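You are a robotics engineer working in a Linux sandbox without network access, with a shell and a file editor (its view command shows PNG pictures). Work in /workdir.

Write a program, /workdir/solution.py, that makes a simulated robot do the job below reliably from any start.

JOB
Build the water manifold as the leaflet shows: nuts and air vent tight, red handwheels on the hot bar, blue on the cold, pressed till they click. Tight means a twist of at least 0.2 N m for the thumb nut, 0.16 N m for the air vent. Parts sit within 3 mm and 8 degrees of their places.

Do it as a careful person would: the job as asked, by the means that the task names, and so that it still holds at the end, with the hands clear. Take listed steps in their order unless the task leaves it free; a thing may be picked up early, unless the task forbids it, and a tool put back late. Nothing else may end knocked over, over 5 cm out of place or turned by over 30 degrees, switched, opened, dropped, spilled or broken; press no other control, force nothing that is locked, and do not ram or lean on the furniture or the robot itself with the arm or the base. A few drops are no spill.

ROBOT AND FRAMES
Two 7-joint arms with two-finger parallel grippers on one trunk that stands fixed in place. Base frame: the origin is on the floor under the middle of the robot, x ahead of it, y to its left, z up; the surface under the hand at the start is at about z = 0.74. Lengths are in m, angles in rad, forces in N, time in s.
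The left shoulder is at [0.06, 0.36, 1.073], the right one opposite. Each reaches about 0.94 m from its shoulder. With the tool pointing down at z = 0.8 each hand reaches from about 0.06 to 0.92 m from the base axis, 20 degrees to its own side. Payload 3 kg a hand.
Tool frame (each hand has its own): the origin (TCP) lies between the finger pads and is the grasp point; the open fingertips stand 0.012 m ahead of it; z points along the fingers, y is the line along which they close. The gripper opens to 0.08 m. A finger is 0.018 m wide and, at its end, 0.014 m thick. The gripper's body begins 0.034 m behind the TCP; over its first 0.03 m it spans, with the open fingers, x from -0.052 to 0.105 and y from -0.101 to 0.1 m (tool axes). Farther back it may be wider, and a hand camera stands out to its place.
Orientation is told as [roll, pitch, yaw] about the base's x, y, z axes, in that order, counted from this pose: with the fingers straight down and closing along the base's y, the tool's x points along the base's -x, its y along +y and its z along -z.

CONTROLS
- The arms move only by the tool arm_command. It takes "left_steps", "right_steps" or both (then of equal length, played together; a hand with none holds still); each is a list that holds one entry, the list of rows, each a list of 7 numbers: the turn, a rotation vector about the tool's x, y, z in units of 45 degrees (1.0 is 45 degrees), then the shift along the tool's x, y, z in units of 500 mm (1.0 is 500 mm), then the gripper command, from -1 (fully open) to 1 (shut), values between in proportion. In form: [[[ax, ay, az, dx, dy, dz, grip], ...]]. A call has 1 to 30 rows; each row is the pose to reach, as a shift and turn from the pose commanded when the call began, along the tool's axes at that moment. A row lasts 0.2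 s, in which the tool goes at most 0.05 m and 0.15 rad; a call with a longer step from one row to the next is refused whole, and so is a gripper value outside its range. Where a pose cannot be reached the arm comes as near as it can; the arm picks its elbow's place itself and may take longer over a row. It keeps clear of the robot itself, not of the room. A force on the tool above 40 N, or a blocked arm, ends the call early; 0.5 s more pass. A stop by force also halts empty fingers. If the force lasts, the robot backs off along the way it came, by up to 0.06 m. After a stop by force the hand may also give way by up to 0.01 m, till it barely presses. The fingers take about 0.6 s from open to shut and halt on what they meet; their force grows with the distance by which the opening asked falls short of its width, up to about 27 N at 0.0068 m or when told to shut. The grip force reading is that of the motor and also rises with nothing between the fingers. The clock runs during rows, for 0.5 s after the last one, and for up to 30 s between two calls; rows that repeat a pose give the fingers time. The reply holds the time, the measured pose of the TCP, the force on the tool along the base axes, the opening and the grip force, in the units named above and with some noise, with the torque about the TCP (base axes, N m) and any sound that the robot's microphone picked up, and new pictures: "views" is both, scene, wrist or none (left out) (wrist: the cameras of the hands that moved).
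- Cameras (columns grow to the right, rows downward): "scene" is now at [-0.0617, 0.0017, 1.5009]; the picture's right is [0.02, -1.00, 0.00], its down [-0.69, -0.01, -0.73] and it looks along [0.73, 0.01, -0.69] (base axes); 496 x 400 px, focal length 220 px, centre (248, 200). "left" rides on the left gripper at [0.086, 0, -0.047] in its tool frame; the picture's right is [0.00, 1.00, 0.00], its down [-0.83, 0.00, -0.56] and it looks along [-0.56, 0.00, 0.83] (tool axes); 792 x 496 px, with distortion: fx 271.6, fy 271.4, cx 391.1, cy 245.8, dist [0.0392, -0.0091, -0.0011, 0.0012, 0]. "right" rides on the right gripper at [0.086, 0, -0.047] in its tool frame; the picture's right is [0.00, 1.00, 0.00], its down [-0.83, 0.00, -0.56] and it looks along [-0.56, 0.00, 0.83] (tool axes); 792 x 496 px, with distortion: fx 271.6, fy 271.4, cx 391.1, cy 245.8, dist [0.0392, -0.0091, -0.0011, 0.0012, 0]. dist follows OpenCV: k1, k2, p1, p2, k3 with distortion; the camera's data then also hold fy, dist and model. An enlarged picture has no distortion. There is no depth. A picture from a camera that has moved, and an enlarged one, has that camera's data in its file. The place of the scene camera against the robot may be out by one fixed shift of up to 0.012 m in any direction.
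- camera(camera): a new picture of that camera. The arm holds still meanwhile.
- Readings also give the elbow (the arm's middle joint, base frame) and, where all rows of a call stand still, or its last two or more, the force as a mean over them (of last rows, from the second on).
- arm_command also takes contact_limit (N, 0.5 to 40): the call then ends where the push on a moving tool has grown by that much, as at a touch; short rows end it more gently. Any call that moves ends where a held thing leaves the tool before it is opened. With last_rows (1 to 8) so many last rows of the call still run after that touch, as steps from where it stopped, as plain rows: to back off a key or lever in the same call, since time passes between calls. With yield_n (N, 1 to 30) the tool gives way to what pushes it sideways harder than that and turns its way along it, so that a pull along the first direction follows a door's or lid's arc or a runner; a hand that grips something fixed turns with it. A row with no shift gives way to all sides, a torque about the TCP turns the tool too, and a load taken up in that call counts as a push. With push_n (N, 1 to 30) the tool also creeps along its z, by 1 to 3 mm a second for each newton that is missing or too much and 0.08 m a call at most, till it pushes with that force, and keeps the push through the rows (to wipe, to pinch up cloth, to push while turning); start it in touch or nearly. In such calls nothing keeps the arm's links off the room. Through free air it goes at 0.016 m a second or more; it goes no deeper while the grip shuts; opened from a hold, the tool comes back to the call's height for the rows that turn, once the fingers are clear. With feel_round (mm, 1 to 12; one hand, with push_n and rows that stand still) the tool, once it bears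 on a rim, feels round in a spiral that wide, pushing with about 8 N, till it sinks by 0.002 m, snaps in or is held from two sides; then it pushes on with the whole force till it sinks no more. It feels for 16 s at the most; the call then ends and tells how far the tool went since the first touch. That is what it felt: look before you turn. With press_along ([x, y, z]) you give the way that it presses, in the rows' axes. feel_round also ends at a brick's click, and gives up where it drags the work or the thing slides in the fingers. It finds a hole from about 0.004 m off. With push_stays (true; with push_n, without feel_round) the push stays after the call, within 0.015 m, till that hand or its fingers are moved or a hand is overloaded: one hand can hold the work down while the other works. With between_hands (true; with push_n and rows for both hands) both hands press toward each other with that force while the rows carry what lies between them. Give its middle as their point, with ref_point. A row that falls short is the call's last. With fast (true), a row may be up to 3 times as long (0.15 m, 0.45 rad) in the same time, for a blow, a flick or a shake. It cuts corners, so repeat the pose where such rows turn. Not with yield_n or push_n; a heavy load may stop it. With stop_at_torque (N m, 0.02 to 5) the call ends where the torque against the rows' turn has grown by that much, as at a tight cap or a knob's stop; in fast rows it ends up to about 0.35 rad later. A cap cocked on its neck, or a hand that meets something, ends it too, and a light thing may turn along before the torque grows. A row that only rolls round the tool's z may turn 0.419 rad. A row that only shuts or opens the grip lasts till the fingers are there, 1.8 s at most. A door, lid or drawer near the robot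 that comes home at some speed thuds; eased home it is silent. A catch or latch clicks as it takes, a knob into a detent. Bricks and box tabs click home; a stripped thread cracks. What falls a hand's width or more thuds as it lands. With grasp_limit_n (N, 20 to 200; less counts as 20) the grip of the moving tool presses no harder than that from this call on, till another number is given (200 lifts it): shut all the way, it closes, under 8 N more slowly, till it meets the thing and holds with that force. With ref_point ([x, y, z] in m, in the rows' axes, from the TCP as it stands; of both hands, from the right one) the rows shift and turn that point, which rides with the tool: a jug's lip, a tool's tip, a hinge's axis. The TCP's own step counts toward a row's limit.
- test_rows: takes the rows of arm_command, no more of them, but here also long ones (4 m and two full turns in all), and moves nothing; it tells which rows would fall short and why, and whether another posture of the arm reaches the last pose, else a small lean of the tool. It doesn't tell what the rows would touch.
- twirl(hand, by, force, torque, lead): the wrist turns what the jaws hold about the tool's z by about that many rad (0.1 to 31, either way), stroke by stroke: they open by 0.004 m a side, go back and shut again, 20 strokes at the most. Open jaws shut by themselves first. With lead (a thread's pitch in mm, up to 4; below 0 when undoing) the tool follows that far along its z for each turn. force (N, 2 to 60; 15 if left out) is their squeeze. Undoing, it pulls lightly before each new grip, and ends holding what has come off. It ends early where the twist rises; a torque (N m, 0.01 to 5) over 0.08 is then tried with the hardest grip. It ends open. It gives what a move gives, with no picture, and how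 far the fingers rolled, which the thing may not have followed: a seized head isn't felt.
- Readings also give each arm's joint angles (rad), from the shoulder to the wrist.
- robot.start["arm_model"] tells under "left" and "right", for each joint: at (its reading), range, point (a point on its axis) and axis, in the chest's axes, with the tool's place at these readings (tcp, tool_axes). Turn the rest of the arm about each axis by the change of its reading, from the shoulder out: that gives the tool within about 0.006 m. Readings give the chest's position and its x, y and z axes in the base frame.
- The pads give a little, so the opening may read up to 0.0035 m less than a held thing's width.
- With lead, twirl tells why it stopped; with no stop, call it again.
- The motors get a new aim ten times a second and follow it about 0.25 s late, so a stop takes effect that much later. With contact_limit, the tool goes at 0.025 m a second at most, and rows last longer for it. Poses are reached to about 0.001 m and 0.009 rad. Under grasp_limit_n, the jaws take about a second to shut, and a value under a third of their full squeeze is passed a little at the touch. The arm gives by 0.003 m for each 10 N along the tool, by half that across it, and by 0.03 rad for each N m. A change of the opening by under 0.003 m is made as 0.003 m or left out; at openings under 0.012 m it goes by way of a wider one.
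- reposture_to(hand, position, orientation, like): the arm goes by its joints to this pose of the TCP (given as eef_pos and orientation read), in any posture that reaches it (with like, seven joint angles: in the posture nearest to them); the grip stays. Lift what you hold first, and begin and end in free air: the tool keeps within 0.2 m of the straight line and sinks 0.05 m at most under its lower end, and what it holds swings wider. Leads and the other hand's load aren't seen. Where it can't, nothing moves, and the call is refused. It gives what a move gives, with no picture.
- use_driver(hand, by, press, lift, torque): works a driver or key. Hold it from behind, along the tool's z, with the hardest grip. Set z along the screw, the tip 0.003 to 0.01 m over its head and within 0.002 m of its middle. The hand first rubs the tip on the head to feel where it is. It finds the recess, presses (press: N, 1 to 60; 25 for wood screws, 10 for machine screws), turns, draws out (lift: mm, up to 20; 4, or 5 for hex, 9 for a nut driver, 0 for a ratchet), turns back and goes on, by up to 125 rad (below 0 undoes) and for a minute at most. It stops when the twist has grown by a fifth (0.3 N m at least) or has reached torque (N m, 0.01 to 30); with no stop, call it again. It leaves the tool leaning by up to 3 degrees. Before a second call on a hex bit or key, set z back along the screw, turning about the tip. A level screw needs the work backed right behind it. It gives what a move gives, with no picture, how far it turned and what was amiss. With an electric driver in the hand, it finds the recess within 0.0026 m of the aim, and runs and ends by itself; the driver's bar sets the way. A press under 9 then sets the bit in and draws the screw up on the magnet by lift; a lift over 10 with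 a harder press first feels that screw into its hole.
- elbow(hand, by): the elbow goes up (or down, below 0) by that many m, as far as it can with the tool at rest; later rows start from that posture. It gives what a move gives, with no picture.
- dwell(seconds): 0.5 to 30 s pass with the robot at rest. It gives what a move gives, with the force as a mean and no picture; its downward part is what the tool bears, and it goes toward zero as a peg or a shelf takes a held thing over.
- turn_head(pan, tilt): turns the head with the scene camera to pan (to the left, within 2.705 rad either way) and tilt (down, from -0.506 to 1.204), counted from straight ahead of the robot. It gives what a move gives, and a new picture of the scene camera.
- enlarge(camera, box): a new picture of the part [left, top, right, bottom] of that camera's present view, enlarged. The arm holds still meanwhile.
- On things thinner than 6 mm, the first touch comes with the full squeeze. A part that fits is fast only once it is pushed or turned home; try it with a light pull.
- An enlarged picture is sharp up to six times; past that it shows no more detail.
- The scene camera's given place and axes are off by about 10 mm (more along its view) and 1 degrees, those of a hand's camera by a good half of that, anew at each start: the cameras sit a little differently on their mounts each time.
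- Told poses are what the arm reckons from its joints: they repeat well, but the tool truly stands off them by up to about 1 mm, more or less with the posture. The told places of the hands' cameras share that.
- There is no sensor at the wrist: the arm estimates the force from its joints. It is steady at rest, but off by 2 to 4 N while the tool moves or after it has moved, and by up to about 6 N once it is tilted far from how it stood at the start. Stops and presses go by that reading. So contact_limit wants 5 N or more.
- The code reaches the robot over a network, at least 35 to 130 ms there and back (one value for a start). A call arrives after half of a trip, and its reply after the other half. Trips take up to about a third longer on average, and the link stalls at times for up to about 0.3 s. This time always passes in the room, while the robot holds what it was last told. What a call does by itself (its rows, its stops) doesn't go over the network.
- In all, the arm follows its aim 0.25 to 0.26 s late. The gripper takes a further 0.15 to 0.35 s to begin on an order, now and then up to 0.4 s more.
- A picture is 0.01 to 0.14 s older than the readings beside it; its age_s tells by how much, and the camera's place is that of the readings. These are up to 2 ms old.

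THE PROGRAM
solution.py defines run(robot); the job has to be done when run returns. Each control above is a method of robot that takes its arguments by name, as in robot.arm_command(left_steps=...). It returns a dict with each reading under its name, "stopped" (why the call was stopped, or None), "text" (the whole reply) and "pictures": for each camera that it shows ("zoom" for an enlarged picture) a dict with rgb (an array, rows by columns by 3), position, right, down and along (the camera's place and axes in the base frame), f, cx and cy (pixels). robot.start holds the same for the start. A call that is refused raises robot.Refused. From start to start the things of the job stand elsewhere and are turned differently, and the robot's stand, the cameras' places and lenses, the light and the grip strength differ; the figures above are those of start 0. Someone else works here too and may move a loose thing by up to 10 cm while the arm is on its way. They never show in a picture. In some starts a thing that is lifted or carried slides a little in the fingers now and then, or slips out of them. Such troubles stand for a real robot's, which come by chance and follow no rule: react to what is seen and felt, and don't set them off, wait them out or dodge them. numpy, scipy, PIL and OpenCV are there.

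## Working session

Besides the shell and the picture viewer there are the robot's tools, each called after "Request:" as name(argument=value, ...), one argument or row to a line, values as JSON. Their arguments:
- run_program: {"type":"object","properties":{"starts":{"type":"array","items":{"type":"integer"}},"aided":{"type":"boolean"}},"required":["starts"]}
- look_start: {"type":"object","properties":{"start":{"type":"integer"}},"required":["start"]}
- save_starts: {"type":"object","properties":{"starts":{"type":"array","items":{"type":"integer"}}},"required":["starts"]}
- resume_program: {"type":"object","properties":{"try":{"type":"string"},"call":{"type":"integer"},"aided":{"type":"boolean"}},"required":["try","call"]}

Start 0 reads:
time_s: 0.0
left_eef_pos: [0.5695, 0.2532, 1.0024]
left_orientation: [0.0, 0.0, 0.0]
left_force: [0.0, 0.0, 0.0]
left_ft_torque: [0.0, 0.0, 0.0]
left_width: 0.08
left_grip_force: 0.0
left_joint angles: [0.126, 0.003, 0.08, 2.253, 0.0, 0.885, 0.208]
left_elbow: [0.142, 0.343, 1.3892]
right_eef_pos: [0.5946, -0.1751, 1.0438]
right_orientation: [0.0, -0.002, 0.0]
right_force: [0.0, 0.0, 0.0]
right_ft_torque: [0.0, 0.0, 0.0]
right_width: 0.08
right_grip_force: 0.1
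right_joint angles: [0.25, 0.079, 0.084, 2.044, -0.009, 1.018, 0.339]
right_elbow: [0.1621, -0.3272, 1.3821]
chest position: [0.0, 0.0001, 1.0729]
chest axes: [[1.0, 0.0, 0.0], [0.0, 1.0, 0.0], [0.0, 0.0, 1.0]]
head pan, tilt: [0.016, 0.756]
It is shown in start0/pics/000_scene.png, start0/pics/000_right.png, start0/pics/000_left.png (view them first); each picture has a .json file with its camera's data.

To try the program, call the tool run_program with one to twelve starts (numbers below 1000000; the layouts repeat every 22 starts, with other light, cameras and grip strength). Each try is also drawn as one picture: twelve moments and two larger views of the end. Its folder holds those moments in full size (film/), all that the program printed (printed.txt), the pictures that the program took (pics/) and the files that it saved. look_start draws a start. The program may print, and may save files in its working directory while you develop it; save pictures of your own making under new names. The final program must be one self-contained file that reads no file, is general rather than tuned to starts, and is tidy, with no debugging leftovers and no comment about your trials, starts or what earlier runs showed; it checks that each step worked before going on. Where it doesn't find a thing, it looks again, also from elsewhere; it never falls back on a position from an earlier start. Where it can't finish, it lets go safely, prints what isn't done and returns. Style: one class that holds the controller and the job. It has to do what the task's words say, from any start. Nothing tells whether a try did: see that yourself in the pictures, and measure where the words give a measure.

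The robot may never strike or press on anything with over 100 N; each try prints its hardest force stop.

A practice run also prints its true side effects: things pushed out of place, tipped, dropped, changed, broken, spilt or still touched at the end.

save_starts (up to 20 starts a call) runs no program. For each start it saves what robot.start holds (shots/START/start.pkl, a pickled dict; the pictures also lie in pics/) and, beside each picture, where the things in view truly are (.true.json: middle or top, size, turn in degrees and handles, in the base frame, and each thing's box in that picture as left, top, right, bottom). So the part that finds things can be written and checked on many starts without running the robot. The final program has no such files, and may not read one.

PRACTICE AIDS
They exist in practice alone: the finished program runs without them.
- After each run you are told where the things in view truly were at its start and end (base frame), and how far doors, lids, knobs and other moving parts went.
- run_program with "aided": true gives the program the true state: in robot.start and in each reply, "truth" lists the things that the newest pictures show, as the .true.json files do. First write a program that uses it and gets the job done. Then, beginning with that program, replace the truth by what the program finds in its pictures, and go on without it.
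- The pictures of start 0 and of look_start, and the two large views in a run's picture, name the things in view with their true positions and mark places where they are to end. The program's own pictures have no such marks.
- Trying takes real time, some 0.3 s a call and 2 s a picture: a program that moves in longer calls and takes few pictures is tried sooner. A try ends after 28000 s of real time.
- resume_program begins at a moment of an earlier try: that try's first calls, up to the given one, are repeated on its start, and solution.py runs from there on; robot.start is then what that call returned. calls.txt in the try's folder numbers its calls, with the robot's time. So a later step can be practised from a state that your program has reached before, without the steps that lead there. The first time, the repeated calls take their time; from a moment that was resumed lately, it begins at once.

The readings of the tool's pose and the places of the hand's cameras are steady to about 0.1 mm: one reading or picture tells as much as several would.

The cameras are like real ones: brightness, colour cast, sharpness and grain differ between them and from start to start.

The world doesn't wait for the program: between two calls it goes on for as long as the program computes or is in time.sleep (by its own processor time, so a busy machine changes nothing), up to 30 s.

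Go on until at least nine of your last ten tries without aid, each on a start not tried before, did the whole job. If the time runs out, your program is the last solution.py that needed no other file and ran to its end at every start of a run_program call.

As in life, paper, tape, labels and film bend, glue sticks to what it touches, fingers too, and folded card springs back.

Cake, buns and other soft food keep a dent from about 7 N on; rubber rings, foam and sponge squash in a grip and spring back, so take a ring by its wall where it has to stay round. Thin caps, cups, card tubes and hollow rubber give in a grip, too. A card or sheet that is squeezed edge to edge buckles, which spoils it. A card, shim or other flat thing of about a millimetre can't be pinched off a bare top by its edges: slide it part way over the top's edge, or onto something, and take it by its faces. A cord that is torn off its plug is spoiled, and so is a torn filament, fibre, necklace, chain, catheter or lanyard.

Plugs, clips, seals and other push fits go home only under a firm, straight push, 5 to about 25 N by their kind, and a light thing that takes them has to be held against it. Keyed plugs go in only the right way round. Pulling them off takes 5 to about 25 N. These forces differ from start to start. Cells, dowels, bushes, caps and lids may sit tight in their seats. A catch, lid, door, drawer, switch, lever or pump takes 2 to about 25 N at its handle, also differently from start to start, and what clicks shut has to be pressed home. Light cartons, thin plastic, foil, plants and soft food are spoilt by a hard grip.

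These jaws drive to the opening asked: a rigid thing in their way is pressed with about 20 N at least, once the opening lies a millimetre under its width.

```bash
cd /workdir; ls -laR . | head -50; nproc; free -g; python3 -c "import cv2, numpy, scipy; print(cv2.__version__, numpy.__version__, scipy.__version__)"
```

```text
.:
total 16
drwxr-xr-x  4 agent agent 4096 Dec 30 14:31 .
drwxr-xr-x 22 root  root  4096 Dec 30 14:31 ..
drwxr-xr-x  2 agent agent 4096 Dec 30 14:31 pics
drwxr-xr-x  3 agent agent 4096 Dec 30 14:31 start0

./pics:
total 8
drwxr-xr-x 2 agent agent 4096 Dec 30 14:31 .
drwxr-xr-x 4 agent agent 4096 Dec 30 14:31 ..

./start0:
total 12
drwxr-xr-x 3 agent agent 4096 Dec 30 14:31 .
drwxr-xr-x 4 agent agent 4096 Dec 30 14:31 ..
drwxr-xr-x 2 agent agent 4096 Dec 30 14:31 pics

./start0/pics:
total 1276
drwxr-xr-x 2 agent agent   4096 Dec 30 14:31 .
drwxr-xr-x 3 agent agent   4096 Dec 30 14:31 ..
-rw-r--r-- 1 agent agent    273 Jan  1  1970 000_left.json
-rw-r--r-- 1 agent agent 448270 Jan  1  1970 000_left.png
-rw-r--r-- 1 agent agent    275 Jan  1  1970 000_right.json
-rw-r--r-- 1 agent agent 561592 Jan  1  1970 000_right.png
-rw-r--r-- 1 agent agent    198 Jan  1  1970 000_scene.json
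-rw-r--r-- 1 agent agent 269146 Jan  1  1970 000_scene.png
2
               total        used        free      shared  buff/cache   available
Mem:               3           0           3           0           0           3
Swap:              0           0           0
4.12.0 2.3.5 1.16.1
```

View /workdir/start0/pics/000_scene.png

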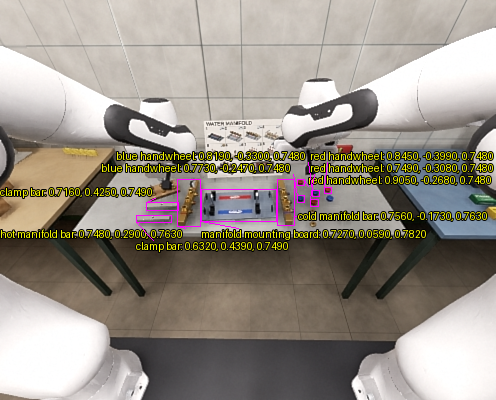

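View /workdir/start0/pics/000_right.png

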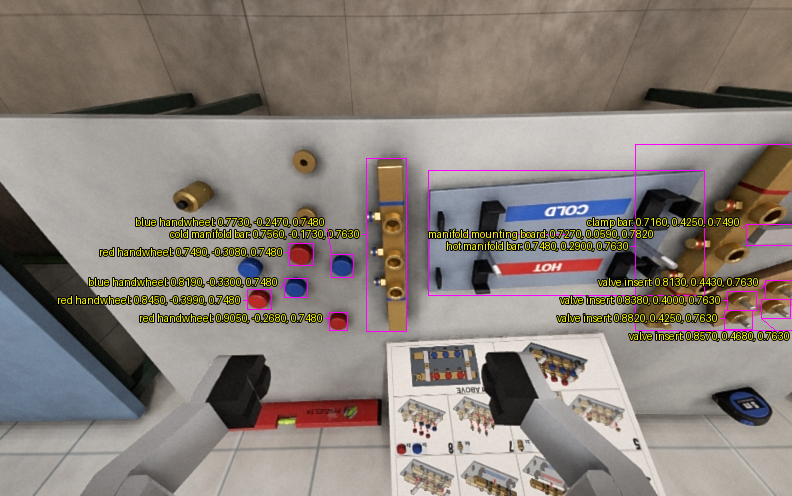

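View /workdir/start0/pics/000_left.png

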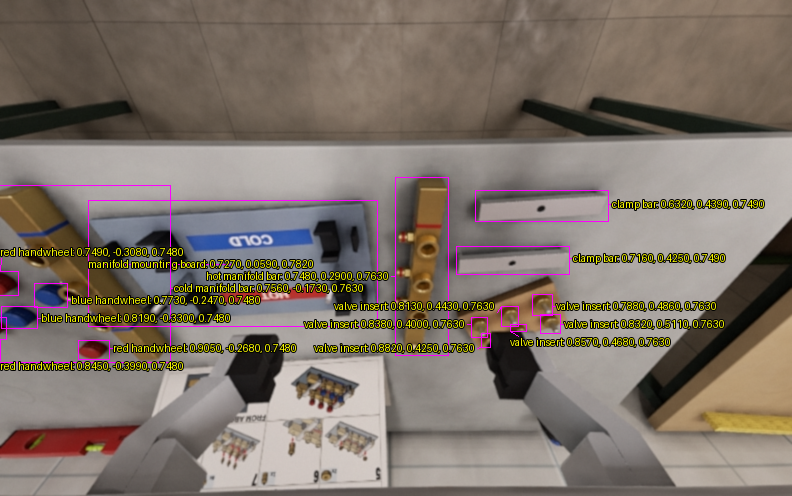

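Request:
save_starts(
  starts=[0,1,2,3,4,5,6,7,8,9,10,11,12,13,14,15,16,17,18,19],
)

```text
shots/0: start.pkl, pics/000_scene.true.json, pics/000_right.true.json, pics/000_left.true.json
shots/1: start.pkl, pics/000_scene.true.json, pics/000_right.true.json, pics/000_left.true.json
shots/2: start.pkl, pics/000_scene.true.json, pics/000_right.true.json, pics/000_left.true.json
shots/3: start.pkl, pics/000_scene.true.json, pics/000_right.true.json, pics/000_left.true.json
shots/4: start.pkl, pics/000_scene.true.json, pics/000_right.true.json, pics/000_left.true.json
shots/5: start.pkl, pics/000_scene.true.json, pics/000_right.true.json, pics/000_left.true.json
shots/6: start.pkl, pics/000_scene.true.json, pics/000_right.true.json, pics/000_left.true.json
shots/7: start.pkl, pics/000_scene.true.json, pics/000_right.true.json, pics/000_left.true.json
shots/8: start.pkl, pics/000_scene.true.json, pics/000_right.true.json, pics/000_left.true.json
shots/9: start.pkl, pics/000_scene.true.json, pics/000_right.true.json, pics/000_left.true.json
shots/10: start.pkl, pics/000_scene.true.json, pics/000_right.true.json, pics/000_left.true.json
shots/11: start.pkl, pics/000_scene.true.json, pics/000_right.true.json, pics/000_left.true.json
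shots/12: start.pkl, pics/000_scene.true.json, pics/000_right.true.json, pics/000_left.true.json
shots/13: start.pkl, pics/000_scene.true.json, pics/000_right.true.json, pics/000_left.true.json
shots/14: start.pkl, pics/000_scene.true.json, pics/000_right.true.json, pics/000_left.true.json
shots/15: start.pkl, pics/000_scene.true.json, pics/000_right.true.json, pics/000_left.true.json
shots/16: start.pkl, pics/000_scene.true.json, pics/000_right.true.json, pics/000_left.true.json
shots/17: start.pkl, pics/000_scene.true.json, pics/000_right.true.json, pics/000_left.true.json
shots/18: start.pkl, pics/000_scene.true.json, pics/000_right.true.json, pics/000_left.true.json
shots/19: start.pkl, pics/000_scene.true.json, pics/000_right.true.json, pics/000_left.true.json
```

```bash
cd /workdir; cat start0/pics/*.json; ls -R shots | head -30
```

```text
{"position": [0.483, 0.2519, 1.049], "right": [-0.0007, 1.0, 0.0014], "down": [0.8275, -0.0002, 0.5613], "along": [0.5613, 0.0015, -0.8275], "f": 271.6, "cx": 391.1, "cy": 245.8, "fy": 271.4, "dist": [0.0392, -0.0091, -0.0011, 0.0012, 0], "model": "radial", "age_s": 0.061}{"position": [0.5085, -0.1758, 1.0908], "right": [-0.0009, 1.0, 0.0015], "down": [0.8264, -0.0001, 0.5632], "along": [0.5632, 0.0017, -0.8264], "f": 271.6, "cx": 391.1, "cy": 245.8, "fy": 271.4, "dist": [0.0392, -0.0091, -0.0011, 0.0012, 0], "model": "radial", "age_s": 0.07}{"position": [-0.0617, 0.0017, 1.5009], "right": [0.016, -0.9999, 0.0], "down": [-0.6859, -0.0109, -0.7277], "along": [0.7276, 0.0116, -0.6859], "f": 219.5, "cx": 248.0, "cy": 200.0, "age_s": 0.065}shots:
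0
1
10
11
12
13
14
15
16
17
18
19
2
3
4
5
6
7
8
9

shots/0:
pics
start.pkl

shots/0/pics:
000_left.json
000_left.png
000_left.true.json
```

```bash
cd /workdir; cat shots/0/pics/000_scene.true.json; echo; cat shots/0/pics/000_right.true.json; echo; python3 -c "
import pickle
d=pickle.load(open('shots/0/start.pkl','rb'))
for k,v in d.items():
    if k=='pictures':
        for c,p in v.items(): print(c,{a:(b.shape if a=='rgb' else b) for a,b in p.items()})
    else: print(k,repr(v))
"
```

```text
{"time_s": 0.0, "things": [{"name": "manifold mounting board", "centre": [0.727, 0.059, 0.782], "size": [0.34, 0.184, 0.083], "yaw": -87.0, "tilt": 0, "foot_top_z": [0.74, 0.823], "box": [201, 189, 276, 221]}, {"name": "hot manifold bar", "centre": [0.748, 0.29, 0.763], "size": [0.303, 0.051, 0.046], "yaw": -2.0, "tilt": 0, "foot_top_z": [0.74, 0.786], "box": [177, 179, 200, 226]}, {"name": "valve insert", "centre": [0.788, 0.486, 0.763], "size": [0.023, 0.023, 0.042], "yaw": -60.0, "tilt": 0, "foot_top_z": [0.742, 0.784]}, {"name": "valve insert", "centre": [0.813, 0.443, 0.763], "size": [0.023, 0.023, 0.042], "yaw": -60.0, "tilt": 0, "foot_top_z": [0.742, 0.784]}, {"name": "valve insert", "centre": [0.838, 0.4, 0.763], "size": [0.023, 0.023, 0.042], "yaw": -60.0, "tilt": 0, "foot_top_z": [0.742, 0.784]}, {"name": "cold manifold bar", "centre": [0.756, -0.173, 0.763], "size": [0.303, 0.051, 0.046], "yaw": 2.0, "tilt": 0, "foot_top_z": [0.74, 0.786], "box": [277, 179, 294, 225]}, {"name": "valve insert", "centre": [0.832, 0.511, 0.763], "size": [0.023, 0.023, 0.042], "yaw": -60.0, "tilt": 0, "foot_top_z": [0.742, 0.784]}, {"name": "valve insert", "centre": [0.857, 0.468, 0.763], "size": [0.023, 0.023, 0.042], "yaw": -60.0, "tilt": 0, "foot_top_z": [0.742, 0.784]}, {"name": "valve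 insert", "centre": [0.882, 0.425, 0.763], "size": [0.023, 0.023, 0.042], "yaw": -60.0, "tilt": 0, "foot_top_z": [0.742, 0.784]}, {"name": "clamp bar", "centre": [0.716, 0.425, 0.749], "size": [0.024, 0.146, 0.018], "yaw": 4.0, "tilt": 0, "foot_top_z": [0.74, 0.758], "box": [146, 202, 178, 210]}, {"name": "clamp bar", "centre": [0.632, 0.439, 0.749], "size": [0.024, 0.146, 0.018], "yaw": 3.0, "tilt": 0, "foot_top_z": [0.74, 0.758], "box": [136, 215, 171, 222]}, {"name": "red handwheel", "centre": [0.905, -0.268, 0.748], "size": [0.033, 0.033, 0.017], "yaw": -106.0, "tilt": 0, "foot_top_z": [0.74, 0.757], "box": [297, 179, 304, 185]}, {"name": "red handwheel", "centre": [0.749, -0.308, 0.748], "size": [0.033, 0.033, 0.017], "yaw": -79.0, "tilt": 0, "foot_top_z": [0.74, 0.757], "box": [310, 199, 318, 206]}, {"name": "red handwheel", "centre": [0.845, -0.399, 0.748], "size": [0.033, 0.033, 0.017], "yaw": -104.0, "tilt": 0, "foot_top_z": [0.74, 0.757], "box": [324, 187, 331, 193]}, {"name": "blue handwheel", "centre": [0.773, -0.247, 0.748], "size": [0.033, 0.033, 0.017], "yaw": -90.0, "tilt": 0, "foot_top_z": [0.74, 0.757], "box": [297, 195, 304, 202]}, {"name": "blue handwheel", "centre": [0.819, -0.33, 0.748], "size": [0.033, 0.033, 0.017], "yaw": -80.0, "tilt": 0, "foot_top_z": [0.74, 0.757], "box": [312, 190, 319, 196]}]}
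{"time_s": 0.0, "things": [{"name": "manifold mounting board", "centre": [0.727, 0.059, 0.782], "size": [0.34, 0.184, 0.083], "yaw": -87.0, "tilt": 0, "foot_top_z": [0.74, 0.823], "box": [428, 170, 704, 295]}, {"name": "hot manifold bar", "centre": [0.748, 0.29, 0.763], "size": [0.303, 0.051, 0.046], "yaw": -2.0, "tilt": 0, "foot_top_z": [0.74, 0.786], "box": [635, 144, 803, 330]}, {"name": "valve insert", "centre": [0.788, 0.486, 0.763], "size": [0.023, 0.023, 0.042], "yaw": -60.0, "tilt": 0, "foot_top_z": [0.742, 0.784]}, {"name": "valve insert", "centre": [0.813, 0.443, 0.763], "size": [0.023, 0.023, 0.042], "yaw": -60.0, "tilt": 0, "foot_top_z": [0.742, 0.784], "box": [765, 280, 797, 299]}, {"name": "valve insert", "centre": [0.838, 0.4, 0.763], "size": [0.023, 0.023, 0.042], "yaw": -60.0, "tilt": 0, "foot_top_z": [0.742, 0.784], "box": [727, 291, 756, 310]}, {"name": "cold manifold bar", "centre": [0.756, -0.173, 0.763], "size": [0.303, 0.051, 0.046], "yaw": 2.0, "tilt": 0, "foot_top_z": [0.74, 0.786], "box": [366, 158, 406, 331]}, {"name": "valve insert", "centre": [0.832, 0.511, 0.763], "size": [0.023, 0.023, 0.042], "yaw": -60.0, "tilt": 0, "foot_top_z": [0.742, 0.784]}, {"name": "valve insert", "centre": [0.857, 0.468, 0.763], "size": [0.023, 0.023, 0.042], "yaw": -60.0, "tilt": 0, "foot_top_z": [0.742, 0.784], "box": [761, 299, 790, 318]}, {"name": "valve insert", "centre": [0.882, 0.425, 0.763], "size": [0.023, 0.023, 0.042], "yaw": -60.0, "tilt": 0, "foot_top_z": [0.742, 0.784], "box": [724, 310, 752, 329]}, {"name": "clamp bar", "centre": [0.716, 0.425, 0.749], "size": [0.024, 0.146, 0.018], "yaw": 4.0, "tilt": 0, "foot_top_z": [0.74, 0.758], "box": [746, 224, 802, 245]}, {"name": "clamp bar", "centre": [0.632, 0.439, 0.749], "size": [0.024, 0.146, 0.018], "yaw":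 3.0, "tilt": 0, "foot_top_z": [0.74, 0.758]}, {"name": "red handwheel", "centre": [0.905, -0.268, 0.748], "size": [0.033, 0.033, 0.017], "yaw": -106.0, "tilt": 0, "foot_top_z": [0.74, 0.757], "box": [329, 312, 347, 330]}, {"name": "red handwheel", "centre": [0.749, -0.308, 0.748], "size": [0.033, 0.033, 0.017], "yaw": -79.0, "tilt": 0, "foot_top_z": [0.74, 0.757], "box": [289, 243, 313, 265]}, {"name": "red handwheel", "centre": [0.845, -0.399, 0.748], "size": [0.033, 0.033, 0.017], "yaw": -104.0, "tilt": 0, "foot_top_z": [0.74, 0.757], "box": [247, 289, 271, 309]}, {"name": "blue handwheel", "centre": [0.773, -0.247, 0.748], "size": [0.033, 0.033, 0.017], "yaw": -90.0, "tilt": 0, "foot_top_z": [0.74, 0.757], "box": [331, 254, 353, 277]}, {"name": "blue handwheel", "centre": [0.819, -0.33, 0.748], "size": [0.033, 0.033, 0.017], "yaw": -80.0, "tilt": 0, "foot_top_z": [0.74, 0.757], "box": [284, 278, 307, 297]}]}
stopped None
text 'time_s: 0.0\nleft_eef_pos: [0.5695, 0.2532, 1.0024]\nleft_orientation: [0.0, 0.0, 0.0]\nleft_force: [0.0, 0.0, 0.0]\nleft_ft_torque: [0.0, 0.0, 0.0]\nleft_width: 0.08\nleft_grip_force: 0.0\nleft_joint angles: [0.126, 0.003, 0.08, 2.253, 0.0, 0.885, 0.208]\nleft_elbow: [0.142, 0.343, 1.3892]\nright_eef_pos: [0.5946, -0.1751, 1.0438]\nright_orientation: [0.0, -0.002, 0.0]\nright_force: [0.0, 0.0, 0.0]\nright_ft_torque: [0.0, 0.0, 0.0]\nright_width: 0.08\nright_grip_force: 0.1\nright_joint angles: [0.25, 0.079, 0.084, 2.044, -0.009, 1.018, 0.339]\nright_elbow: [0.1621, -0.3272, 1.3821]\nchest position: [0.0, 0.0001, 1.0729]\nchest axes: [[1.0, 0.0, 0.0], [0.0, 1.0, 0.0], [0.0, 0.0, 1.0]]\nhead pan, tilt: [0.016, 0.756]'
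time_s 0.0
left_eef_pos [0.5695, 0.2532, 1.0024]
left_orientation [0.0, 0.0, 0.0]
left_force [0.0, 0.0, 0.0]
left_ft_torque [0.0, 0.0, 0.0]
left_width 0.08
left_grip_force 0.0
left_joint angles [0.126, 0.003, 0.08, 2.253, 0.0, 0.885, 0.208]
left_elbow [0.142, 0.343, 1.3892]
right_eef_pos [0.5946, -0.1751, 1.0438]
right_orientation [0.0, -0.002, 0.0]
right_force [0.0, 0.0, 0.0]
right_ft_torque [0.0, 0.0, 0.0]
right_width 0.08
right_grip_force 0.1
right_joint angles [0.25, 0.079, 0.084, 2.044, -0.009, 1.018, 0.339]
right_elbow [0.1621, -0.3272, 1.3821]
chest position [0.0, 0.0001, 1.0729]
chest axes [[1.0, 0.0, 0.0], [0.0, 1.0, 0.0], [0.0, 0.0, 1.0]]
head pan, tilt [0.016, 0.756]
scene {'position': array([-0.0617,  0.0017,  1.5009]), 'right': array([ 0.016 , -0.9999,  0.    ]), 'down': array([-0.6859, -0.0109, -0.7277]), 'along': array([ 0.7276,  0.0116, -0.6859]), 'f': 219.5, 'cx': 248.0, 'cy': 200.0, 'age_s': 0.065, 'rgb': (400, 496, 3)}
right {'position': array([ 0.5085, -0.1758,  1.0908]), 'right': array([-9.0e-04,  1.0e+00,  1.5e-03]), 'down': array([ 8.264e-01, -1.000e-04,  5.632e-01]), 'along': array([ 0.5632,  0.0017, -0.8264]), 'f': 271.6, 'cx': 391.1, 'cy': 245.8, 'fy': 271.4, 'dist': array([ 0.0392, -0.0091, -0.0011,  0.0012,  0.    ]), 'model': 'radial', 'age_s': 0.07, 'rgb': (496, 792, 3)}
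left {'position': array([0.483 , 0.2519, 1.049 ]), 'right': array([-7.0e-04,  1.0e+00,  1.4e-03]), 'down': array([ 8.275e-01, -2.000e-04,  5.613e-01]), 'along': array([ 0.5613,  0.0015, -0.8275]), 'f': 271.6, 'cx': 391.1, 'cy': 245.8, 'fy': 271.4, 'dist': array([ 0.0392, -0.0091, -0.0011,  0.0012,  0.    ]), 'model': 'radial', 'age_s': 0.061, 'rgb': (496, 792, 3)}
arm_model {'left': {'at': [0.12636, 0.00314, 0.08029, 2.25374, -0.00035, 0.88558, 0.20717], 'range': [[-2.86234, 2.86234], [-1.72788, 1.72788], [-2.86234, 2.86234], [0.10472, 3.03687], [-2.86234, 2.86234], [-0.57596, 3.12414], [-3.64774, 2.07694]], 'point': [[0.06, 0.36, 0.0], [0.06, 0.36, 0.0], [0.061, 0.3599, 0.316], [0.1417, 0.3429, 0.3157], [0.4836, 0.2712, 0.1363], [0.4836, 0.2712, 0.1363], [0.5697, 0.2532, 0.0293]], 'axis': [[0.0, 0.0, -1.0], [0.1261, 0.992, 0.0], [-0.003, 0.0004, -1.0], [0.2052, 0.9787, -0.0002], [-0.7573, 0.1589, 0.6335], [0.2054, 0.9787, 0.0], [0.0007, -0.0002, 1.0]], 'slides': [False, False, False, False, False, False, False], 'tcp': [0.5696, 0.2532, -0.0707], 'tool_axes': [[-1.0, -0.0003, 0.0007], [-0.0003, 1.0, 0.0002], [-0.0007, 0.0002, -1.0]]}, 'right': {'at': [0.25045, 0.07889, 0.08395, 2.04343, -0.00785, 1.01823, 0.3379], 'range': [[-2.86234, 2.86234], [-1.72788, 1.72788], [-2.86234, 2.86234], [0.10472, 3.03687], [-2.86234, 2.86234], [-0.57596, 3.12414], [-3.64774, 2.07694]], 'point': [[0.06, -0.36, 0.0], [0.06, -0.36, 0.0], [0.0841, -0.3538, 0.315], [0.1618, -0.3268, 0.3085], [0.5114, -0.2046, 0.1777], [0.5114, -0.2046, 0.1777], [0.5945, -0.1754, 0.0708]], 'axis': [[0.0, 0.0, 1.0], [-0.2478, 0.9688, 0.0], [0.0764, 0.0195, 0.9969], [-0.3279, 0.9447, 0.0066], [0.8036, 0.2826, -0.5238], [-0.3318, 0.9434, -0.0001], [0.0013, 0.0003, -1.0]], 'slides': [False, False, False, False, False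, False, False], 'tcp': [0.5947, -0.1753, -0.0292], 'tool_axes': [[-1.0, -0.0003, -0.0013], [-0.0003, 1.0, 0.0003], [0.0013, 0.0003, -1.0]]}}
```

Request:
save_starts(
  starts=[20,21,22,23],
)

```text
shots/20: start.pkl, pics/000_scene.true.json, pics/000_right.true.json, pics/000_left.true.json
shots/21: start.pkl, pics/000_scene.true.json, pics/000_right.true.json, pics/000_left.true.json
shots/22: start.pkl, pics/000_scene.true.json, pics/000_right.true.json, pics/000_left.true.json
shots/23: start.pkl, pics/000_scene.true.json, pics/000_right.true.json, pics/000_left.true.json
```

```bash
cd /workdir; mkdir -p v; cat > ls_starts.py <<'E'
import json,glob,pickle,numpy as np
from PIL import Image
for s in range(24):
    th={}
    for f in glob.glob(f'shots/{s}/pics/*.true.json'):
        for t in json.load(open(f))['things']:
            th[(t['name'],tuple(t['centre']))]=t
    d=pickle.load(open(f'shots/{s}/start.pkl','rb'))
    print('==',s,d['left_eef_pos'],d['right_eef_pos'],d['left_orientation'])
    for k in sorted(th):
        t=th[k]; print('  ',t['name'],t['centre'],t['size'],t['yaw'],t['tilt'])
E
python3 ls_starts.py | head -150; python3 -c "
from PIL import Image
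import pickle
W=Image.new('RGB',(4*500,6*250))
for s in range(24):
    d=pickle.load(open(f'shots/{s}/start.pkl','rb'))
    im=Image.fromarray(d['pictures']['scene']['rgb']).crop((123,125,373,250)).resize((500,250),Image.LANCZOS)
    W.paste(im,(s%4*500,s//4*250))
W.save('v/all_scene.png')
"
```

```text
== 0 [0.5695, 0.2532, 1.0024] [0.5946, -0.1751, 1.0438] [0.0, 0.0, 0.0]
   blue handwheel [0.773, -0.247, 0.748] [0.033, 0.033, 0.017] -90.0 0
   blue handwheel [0.819, -0.33, 0.748] [0.033, 0.033, 0.017] -80.0 0
   clamp bar [0.632, 0.439, 0.749] [0.024, 0.146, 0.018] 3.0 0
   clamp bar [0.716, 0.425, 0.749] [0.024, 0.146, 0.018] 4.0 0
   cold manifold bar [0.756, -0.173, 0.763] [0.303, 0.051, 0.046] 2.0 0
   hot manifold bar [0.748, 0.29, 0.763] [0.303, 0.051, 0.046] -2.0 0
   manifold mounting board [0.727, 0.059, 0.782] [0.34, 0.184, 0.083] -87.0 0
   red handwheel [0.749, -0.308, 0.748] [0.033, 0.033, 0.017] -79.0 0
   red handwheel [0.845, -0.399, 0.748] [0.033, 0.033, 0.017] -104.0 0
   red handwheel [0.905, -0.268, 0.748] [0.033, 0.033, 0.017] -106.0 0
   valve insert [0.788, 0.486, 0.763] [0.023, 0.023, 0.042] -60.0 0
   valve insert [0.813, 0.443, 0.763] [0.023, 0.023, 0.042] -60.0 0
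   valve insert [0.832, 0.511, 0.763] [0.023, 0.023, 0.042] -60.0 0
   valve insert [0.838, 0.4, 0.763] [0.023, 0.023, 0.042] -60.0 0
   valve insert [0.857, 0.468, 0.763] [0.023, 0.023, 0.042] -60.0 0
   valve insert [0.882, 0.425, 0.763] [0.023, 0.023, 0.042] -60.0 0
== 1 [0.6275, 0.2743, 1.0684] [0.6471, -0.2313, 1.065] [0.0, 0.0, 0.0]
   blue handwheel [0.767, -0.259, 0.748] [0.033, 0.033, 0.017] -80.0 0
   blue handwheel [0.851, -0.326, 0.748] [0.033, 0.033, 0.017] -88.0 0
   clamp bar [0.633, 0.39, 0.749] [0.024, 0.146, 0.018] 26.0 0
   clamp bar [0.723, 0.46, 0.749] [0.024, 0.146, 0.018] -9.0 0
   cold manifold bar [0.759, -0.182, 0.763] [0.303, 0.051, 0.046] 2.0 0
   hot manifold bar [0.747, 0.268, 0.763] [0.303, 0.051, 0.046] 2.0 0
   manifold mounting board [0.779, 0.039, 0.782] [0.34, 0.184, 0.083] -87.0 0
   red handwheel [0.704, -0.25, 0.748] [0.033, 0.033, 0.017] -116.0 0
   red handwheel [0.843, -0.253, 0.748] [0.033, 0.033, 0.017] -93.0 0
   red handwheel [0.869, -0.403, 0.748] [0.033, 0.033, 0.017] -85.0 0
   valve insert [0.795, 0.4, 0.763] [0.023, 0.023, 0.042] -116.0 0
   valve insert [0.817, 0.445, 0.763] [0.023, 0.023, 0.042] -116.0 0
   valve insert [0.839, 0.49, 0.763] [0.023, 0.023, 0.042] -116.0 0
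   valve insert [0.84, 0.378, 0.763] [0.023, 0.023, 0.042] -116.0 0
   valve insert [0.862, 0.423, 0.763] [0.023, 0.023, 0.042] -116.0 0
   valve insert [0.884, 0.468, 0.763] [0.023, 0.023, 0.042] -116.0 0
== 2 [0.4798, 0.1989, 1.0925] [0.5111, -0.2314, 1.0757] [0.0, 0.0, 0.0]
   blue handwheel [0.754, -0.249, 0.748] [0.033, 0.033, 0.017] -75.0 0
   blue handwheel [0.829, -0.328, 0.748] [0.033, 0.033, 0.017] -78.0 0
   clamp bar [0.632, 0.457, 0.749] [0.024, 0.146, 0.018] 9.0 0
   clamp bar [0.71, 0.465, 0.749] [0.024, 0.146, 0.018] -2.0 0
   cold manifold bar [0.821, -0.182, 0.763] [0.303, 0.051, 0.046] -2.0 0
   hot manifold bar [0.769, 0.282, 0.763] [0.303, 0.051, 0.046] 6.0 0
   manifold mounting board [0.794, 0.047, 0.782] [0.34, 0.184, 0.083] -89.0 0
   red handwheel [0.759, -0.331, 0.748] [0.033, 0.033, 0.017] -92.0 0
   red handwheel [0.813, -0.264, 0.748] [0.033, 0.033, 0.017] -98.0 0
   red handwheel [0.876, -0.265, 0.748] [0.033, 0.033, 0.017] -101.0 0
   valve insert [0.803, 0.37, 0.763] [0.023, 0.023, 0.042] -91.0 0
   valve insert [0.803, 0.42, 0.763] [0.023, 0.023, 0.042] -91.0 0
   valve insert [0.804, 0.47, 0.763] [0.023, 0.023, 0.042] -91.0 0
   valve insert [0.853, 0.37, 0.763] [0.023, 0.023, 0.042] -91.0 0
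   valve insert [0.853, 0.42, 0.763] [0.023, 0.023, 0.042] -91.0 0
   valve insert [0.854, 0.47, 0.763] [0.023, 0.023, 0.042] -91.0 0
== 3 [0.4863, 0.1744, 1.0569] [0.4864, -0.2185, 1.0092] [0.0, 0.002, 0.0]
   blue handwheel [0.775, -0.255, 0.748] [0.033, 0.033, 0.017] -79.0 0
   blue handwheel [0.853, -0.337, 0.748] [0.033, 0.033, 0.017] -81.0 0
   clamp bar [0.62, 0.459, 0.749] [0.024, 0.146, 0.018] -10.0 0
   clamp bar [0.708, 0.408, 0.749] [0.024, 0.146, 0.018] -2.0 0
   cold manifold bar [0.742, -0.182, 0.763] [0.303, 0.051, 0.046] -1.0 0
   hot manifold bar [0.791, 0.282, 0.763] [0.303, 0.051, 0.046] 3.0 0
   manifold mounting board [0.799, 0.05, 0.782] [0.34, 0.184, 0.083] -80.0 0
   red handwheel [0.764, -0.32, 0.748] [0.033, 0.033, 0.017] -122.0 0
   red handwheel [0.848, -0.256, 0.748] [0.033, 0.033, 0.017] -56.0 0
   red handwheel [0.91, -0.31, 0.748] [0.033, 0.033, 0.017] -62.0 0
   valve insert [0.79, 0.392, 0.763] [0.023, 0.023, 0.042] -105.0 0
   valve insert [0.803, 0.441, 0.763] [0.023, 0.023, 0.042] -105.0 0
   valve insert [0.815, 0.489, 0.763] [0.023, 0.023, 0.042] -105.0 0
   valve insert [0.838, 0.38, 0.763] [0.023, 0.023, 0.042] -105.0 0
   valve insert [0.851, 0.428, 0.763] [0.023, 0.023, 0.042] -105.0 0
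   valve insert [0.863, 0.477, 0.763] [0.023, 0.023, 0.042] -105.0 0
== 4 [0.5276, 0.2804, 1.0549] [0.5362, -0.1546, 1.0578] [0.0, 0.0, 0.0]
   blue handwheel [0.776, -0.25, 0.748] [0.033, 0.033, 0.017] -104.0 0
   blue handwheel [0.85, -0.342, 0.748] [0.033, 0.033, 0.017] -123.0 0
   clamp bar [0.593, 0.421, 0.749] [0.024, 0.146, 0.018] 2.0 0
   clamp bar [0.711, 0.402, 0.749] [0.024, 0.146, 0.018] 8.0 0
   cold manifold bar [0.822, -0.176, 0.763] [0.303, 0.051, 0.046] 4.0 0
   hot manifold bar [0.79, 0.282, 0.763] [0.303, 0.051, 0.046] -2.0 0
   manifold mounting board [0.739, 0.052, 0.782] [0.34, 0.184, 0.083] -90.0 0
   red handwheel [0.673, -0.291, 0.748] [0.033, 0.033, 0.017] -98.0 0
   red handwheel [0.899, -0.404, 0.748] [0.033, 0.033, 0.017] -98.0 0
   red handwheel [0.938, -0.255, 0.748] [0.033, 0.033, 0.017] -104.0 0
   valve insert [0.783, 0.431, 0.763] [0.023, 0.023, 0.042] -113.0 0
   valve insert [0.803, 0.477, 0.763] [0.023, 0.023, 0.042] -113.0 0
   valve insert [0.822, 0.523, 0.763] [0.023, 0.023, 0.042] -113.0 0
   valve insert [0.829, 0.412, 0.763] [0.023, 0.023, 0.042] -113.0 0
   valve insert [0.849, 0.458, 0.763] [0.023, 0.023, 0.042] -113.0 0
   valve insert [0.868, 0.504, 0.763] [0.023, 0.023, 0.042] -113.0 0
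== 5 [0.3541, 0.6591, 1.042] [0.5133, -0.2421, 1.0469] [0.0, 0.002, 0.0]
   blue handwheel [0.787, -0.24, 0.748] [0.033, 0.033, 0.017] -91.0 0
   blue handwheel [0.845, -0.312, 0.748] [0.033, 0.033, 0.017] -83.0 0
   clamp bar [0.65, 0.443, 0.749] [0.024, 0.146, 0.018] -1.0 0
   clamp bar [0.711, 0.422, 0.749] [0.024, 0.146, 0.018] 4.0 0
   cold manifold bar [0.73, -0.167, 0.763] [0.303, 0.051, 0.046] -4.0 0
   hot manifold bar [0.772, 0.297, 0.763] [0.303, 0.051, 0.046] 2.0 0
   manifold mounting board [0.72, 0.061, 0.782] [0.34, 0.184, 0.083] -87.0 0
   red handwheel [0.718, -0.311, 0.748] [0.033, 0.033, 0.017] -66.0 0
   red handwheel [0.908, -0.343, 0.748] [0.033, 0.033, 0.017] -109.0 0
   red handwheel [0.918, -0.276, 0.748] [0.033, 0.033, 0.017] -62.0 0
   valve insert [0.794, 0.411, 0.763] [0.023, 0.023, 0.042] -117.0 0
   valve insert [0.817, 0.455, 0.763] [0.023, 0.023, 0.042] -117.0 0
   valve insert [0.838, 0.388, 0.763] [0.023, 0.023, 0.042] -117.0 0
   valve insert [0.84, 0.5, 0.763] [0.023, 0.023, 0.042] -117.0 0
   valve insert [0.861, 0.432, 0.763] [0.023, 0.023, 0.042] -117.0 0
   valve insert [0.884, 0.477, 0.763] [0.023, 0.023, 0.042] -117.0 0
== 6 [0.5483, 0.2455, 1.0505] [0.561, -0.1808, 1.0509] [0.0, 0.0, 0.0]
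   blue handwheel [0.766, -0.262, 0.748] [0.033, 0.033, 0.017] -92.0 0
   blue handwheel [0.92, -0.295, 0.748] [0.033, 0.033, 0.017] -107.0 0
   clamp bar [0.621, 0.426, 0.749] [0.024, 0.146, 0.018] -3.0 0
   clamp bar [0.755, 0.472, 0.749] [0.024, 0.146, 0.018] -11.0 0
   cold manifold bar [0.729, -0.19, 0.763] [0.303, 0.051, 0.046] -1.0 0
   hot manifold bar [0.735, 0.296, 0.763] [0.303, 0.051, 0.046] 3.0 0
   manifold mounting board [0.757, 0.048, 0.782] [0.34, 0.184, 0.083] -95.0 0
   red handwheel [0.772, -0.315, 0.748] [0.033, 0.033, 0.017] -77.0 0
   red handwheel [0.828, -0.403, 0.748] [0.033, 0.033, 0.017] -75.0 0
   red handwheel [0.832, -0.258, 0.748] [0.033, 0.033, 0.017] -98.0 0
   valve insert [0.826, 0.485, 0.763] [0.023, 0.023, 0.042] -79.0 0
   valve insert [0.835, 0.436, 0.763] [0.023, 0.023, 0.042] -79.0 0
   valve insert [0.845, 0.387, 0.763] [0.023, 0.023, 0.042] -79.0 0
   valve insert [0.875, 0.494, 0.763] [0.023, 0.023, 0.042] -79.0 0
   valve insert [0.884, 0.445, 0.763] [0.023, 0.023, 0.042] -79.0 0
   valve insert [0.894, 0.396, 0.763] [0.023, 0.023, 0.042] -79.0 0
== 7 [0.4399, 0.7451, 1.0023] [0.5178, -0.2318, 1.093] [0.002, 0.0, 0.0]
   blue handwheel [0.81, -0.261, 0.748] [0.033, 0.033, 0.017] -84.0 0
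   blue handwheel [0.886, -0.344, 0.748] [0.033, 0.033, 0.017] -96.0 0
   clamp bar [0.65, 0.459, 0.749] [0.024, 0.146, 0.018] 7.0 0
   clamp bar [0.72, 0.42, 0.749] [0.024, 0.146, 0.018] 0.0 0
   cold manifold bar [0.739, -0.181, 0.763] [0.303, 0.051, 0.046] 2.0 0
   hot manifold bar [0.827, 0.28, 0.763] [0.303, 0.051, 0.046] -4.0 0
   manifold mounting board [0.793, 0.041, 0.782] [0.34, 0.184, 0.083] -91.0 0
   red handwheel [0.734, -0.308, 0.748] [0.033, 0.033, 0.017] -93.0 0
   red handwheel [0.818, -0.395, 0.748] [0.033, 0.033, 0.017] -75.0 0
   red handwheel [0.884, -0.286, 0.748] [0.033, 0.033, 0.017] -98.0 0
   valve insert [0.78, 0.467, 0.763] [0.023, 0.023, 0.042] -73.0 0
   valve insert [0.794, 0.419, 0.763] [0.023, 0.023, 0.042] -73.0 0
   valve insert [0.808, 0.372, 0.763] [0.023, 0.023, 0.042] -73.0 0
   valve insert [0.828, 0.482, 0.763] [0.023, 0.023, 0.042] -73.0 0
   valve insert [0.842, 0.434, 0.763] [0.023, 0.023, 0.042] -73.0 0
   valve insert [0.856, 0.386, 0.763] [0.023, 0.023, 0.042] -73.0 0
== 8 [0.4564, 0.2356, 1.0799] [0.532, -0.2321, 1.0231] [0.0, -0.002, 0.0]
   blue handwheel [0.758, -0.249, 0.748] [0.033, 0.033, 0.017] -68.0 0
   blue handwheel [0.911, -0.338, 0.748] [0.033, 0.033, 0.017] -103.0 0
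   clamp bar [0.607, 0.436, 0.749] [0.024, 0.146, 0.018] -11.0 0
   clamp bar [0.71, 0.431, 0.749] [0.024, 0.146, 0.018] -4.0 0
   cold manifold bar [0.811, -0.181, 0.763] [0.303, 0.051, 0.046] -1.0 0
   hot manifold bar [0.778, 0.302, 0.763] [0.303, 0.051, 0.046] -1.0 0
   manifold mounting board [0.77, 0.06, 0.782] [0.34, 0.184, 0.083] -93.0 0
   red handwheel [0.758, -0.32, 0.748] [0.033, 0.033, 0.017] -81.0 0
   red handwheel [0.818, -0.412, 0.748] [0.033, 0.033, 0.017] -98.0 0
   red handwheel [0.88, -0.247, 0.748] [0.033, 0.033, 0.017] -64.0 0
   valve insert [0.802, 0.486, 0.763] [0.023, 0.023, 0.042] -78.0 0
   valve insert [0.812, 0.438, 0.763] [0.023, 0.023, 0.042] -78.0 0
   valve insert [0.823, 0.389, 0.763] [0.023, 0.023, 0.042] -78.0 0Traceback (most recent call last):
  File "/workdir/ls_starts.py", line 11, in <module>
    t=th[k]; print('  ',t['name'],t['centre'],t['size'],t['yaw'],t['tilt'])
             ~~~~~^^^^^^^^^^^^^^^^^^^^^^^^^^^^^^^^^^^^^^^^^^^^^^^^^^^^^^^^^
BrokenPipeError: [Errno 32] Broken pipe
```

View /workdir/v/all_scene.png

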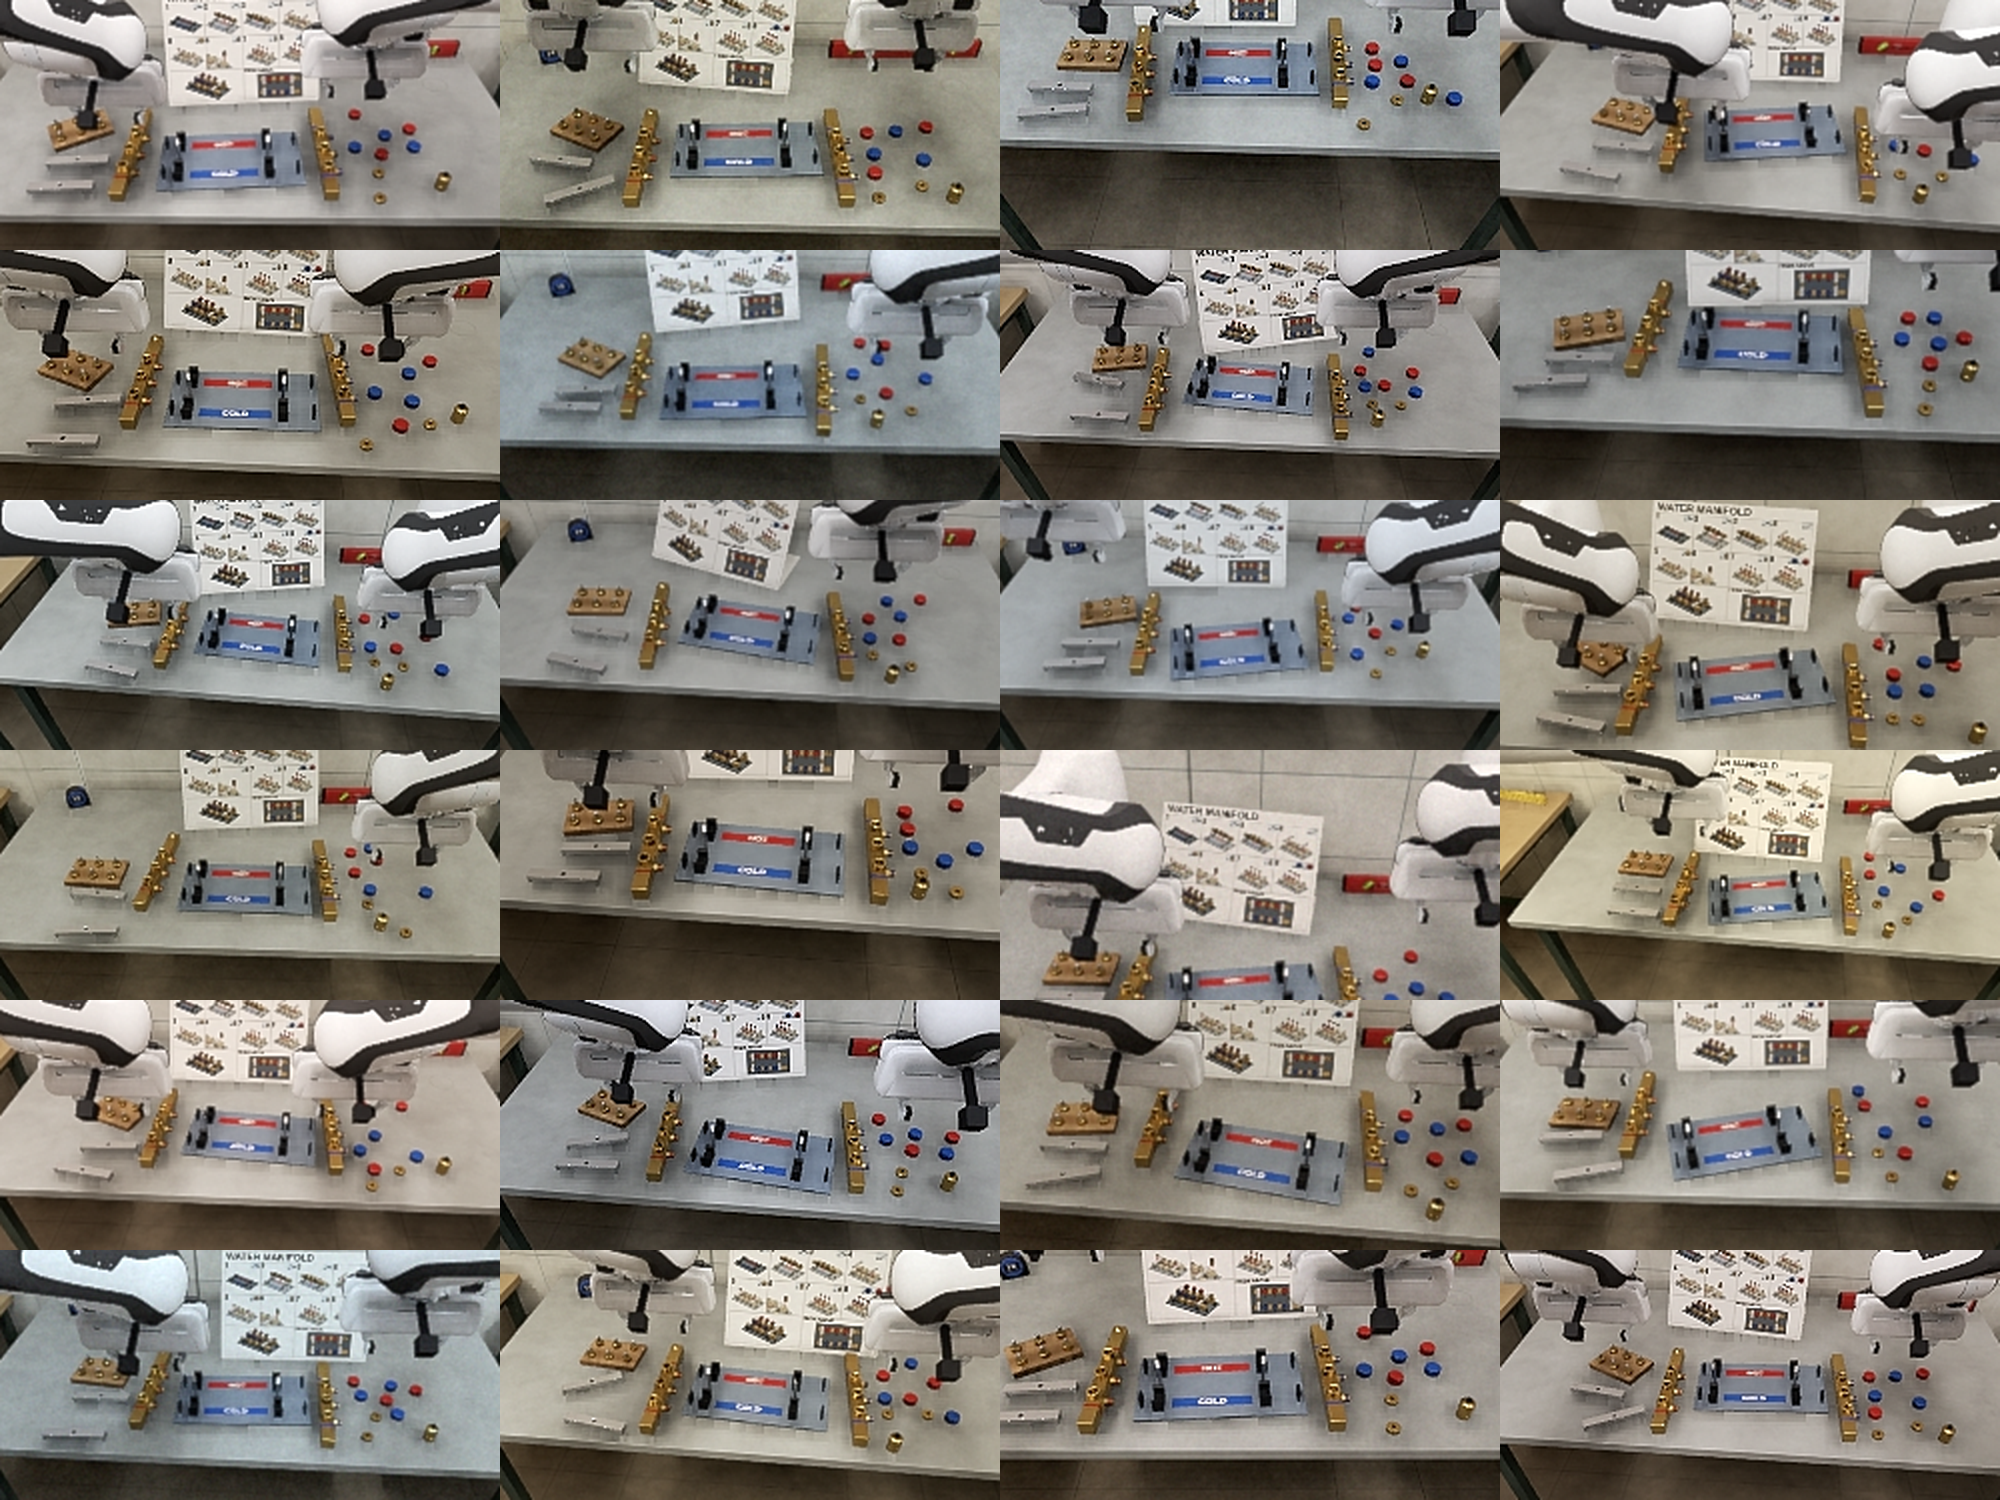

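```bash
cd /workdir; cat > solution.py <<'E'
import numpy as np
from PIL import Image
def run(robot):
    def z(cam, box, name):
        r = robot.enlarge(camera=cam, box=box)
        p = r['pictures']['zoom']
        print(name, p['rgb'].shape, {k:v for k,v in p.items() if k!='rgb'})
        print(r['text'][:300])
    z('scene',[198,115,292,180],'leaf')
    z('right',[380,330,650,496],'leaf2')
    z('right',[420,160,720,310],'board')
    z('right',[330,150,450,340],'cold')
    z('right',[160,140,370,340],'small')
    z('left',[380,170,620,360],'hot')
E
```

```text
(no output)
```

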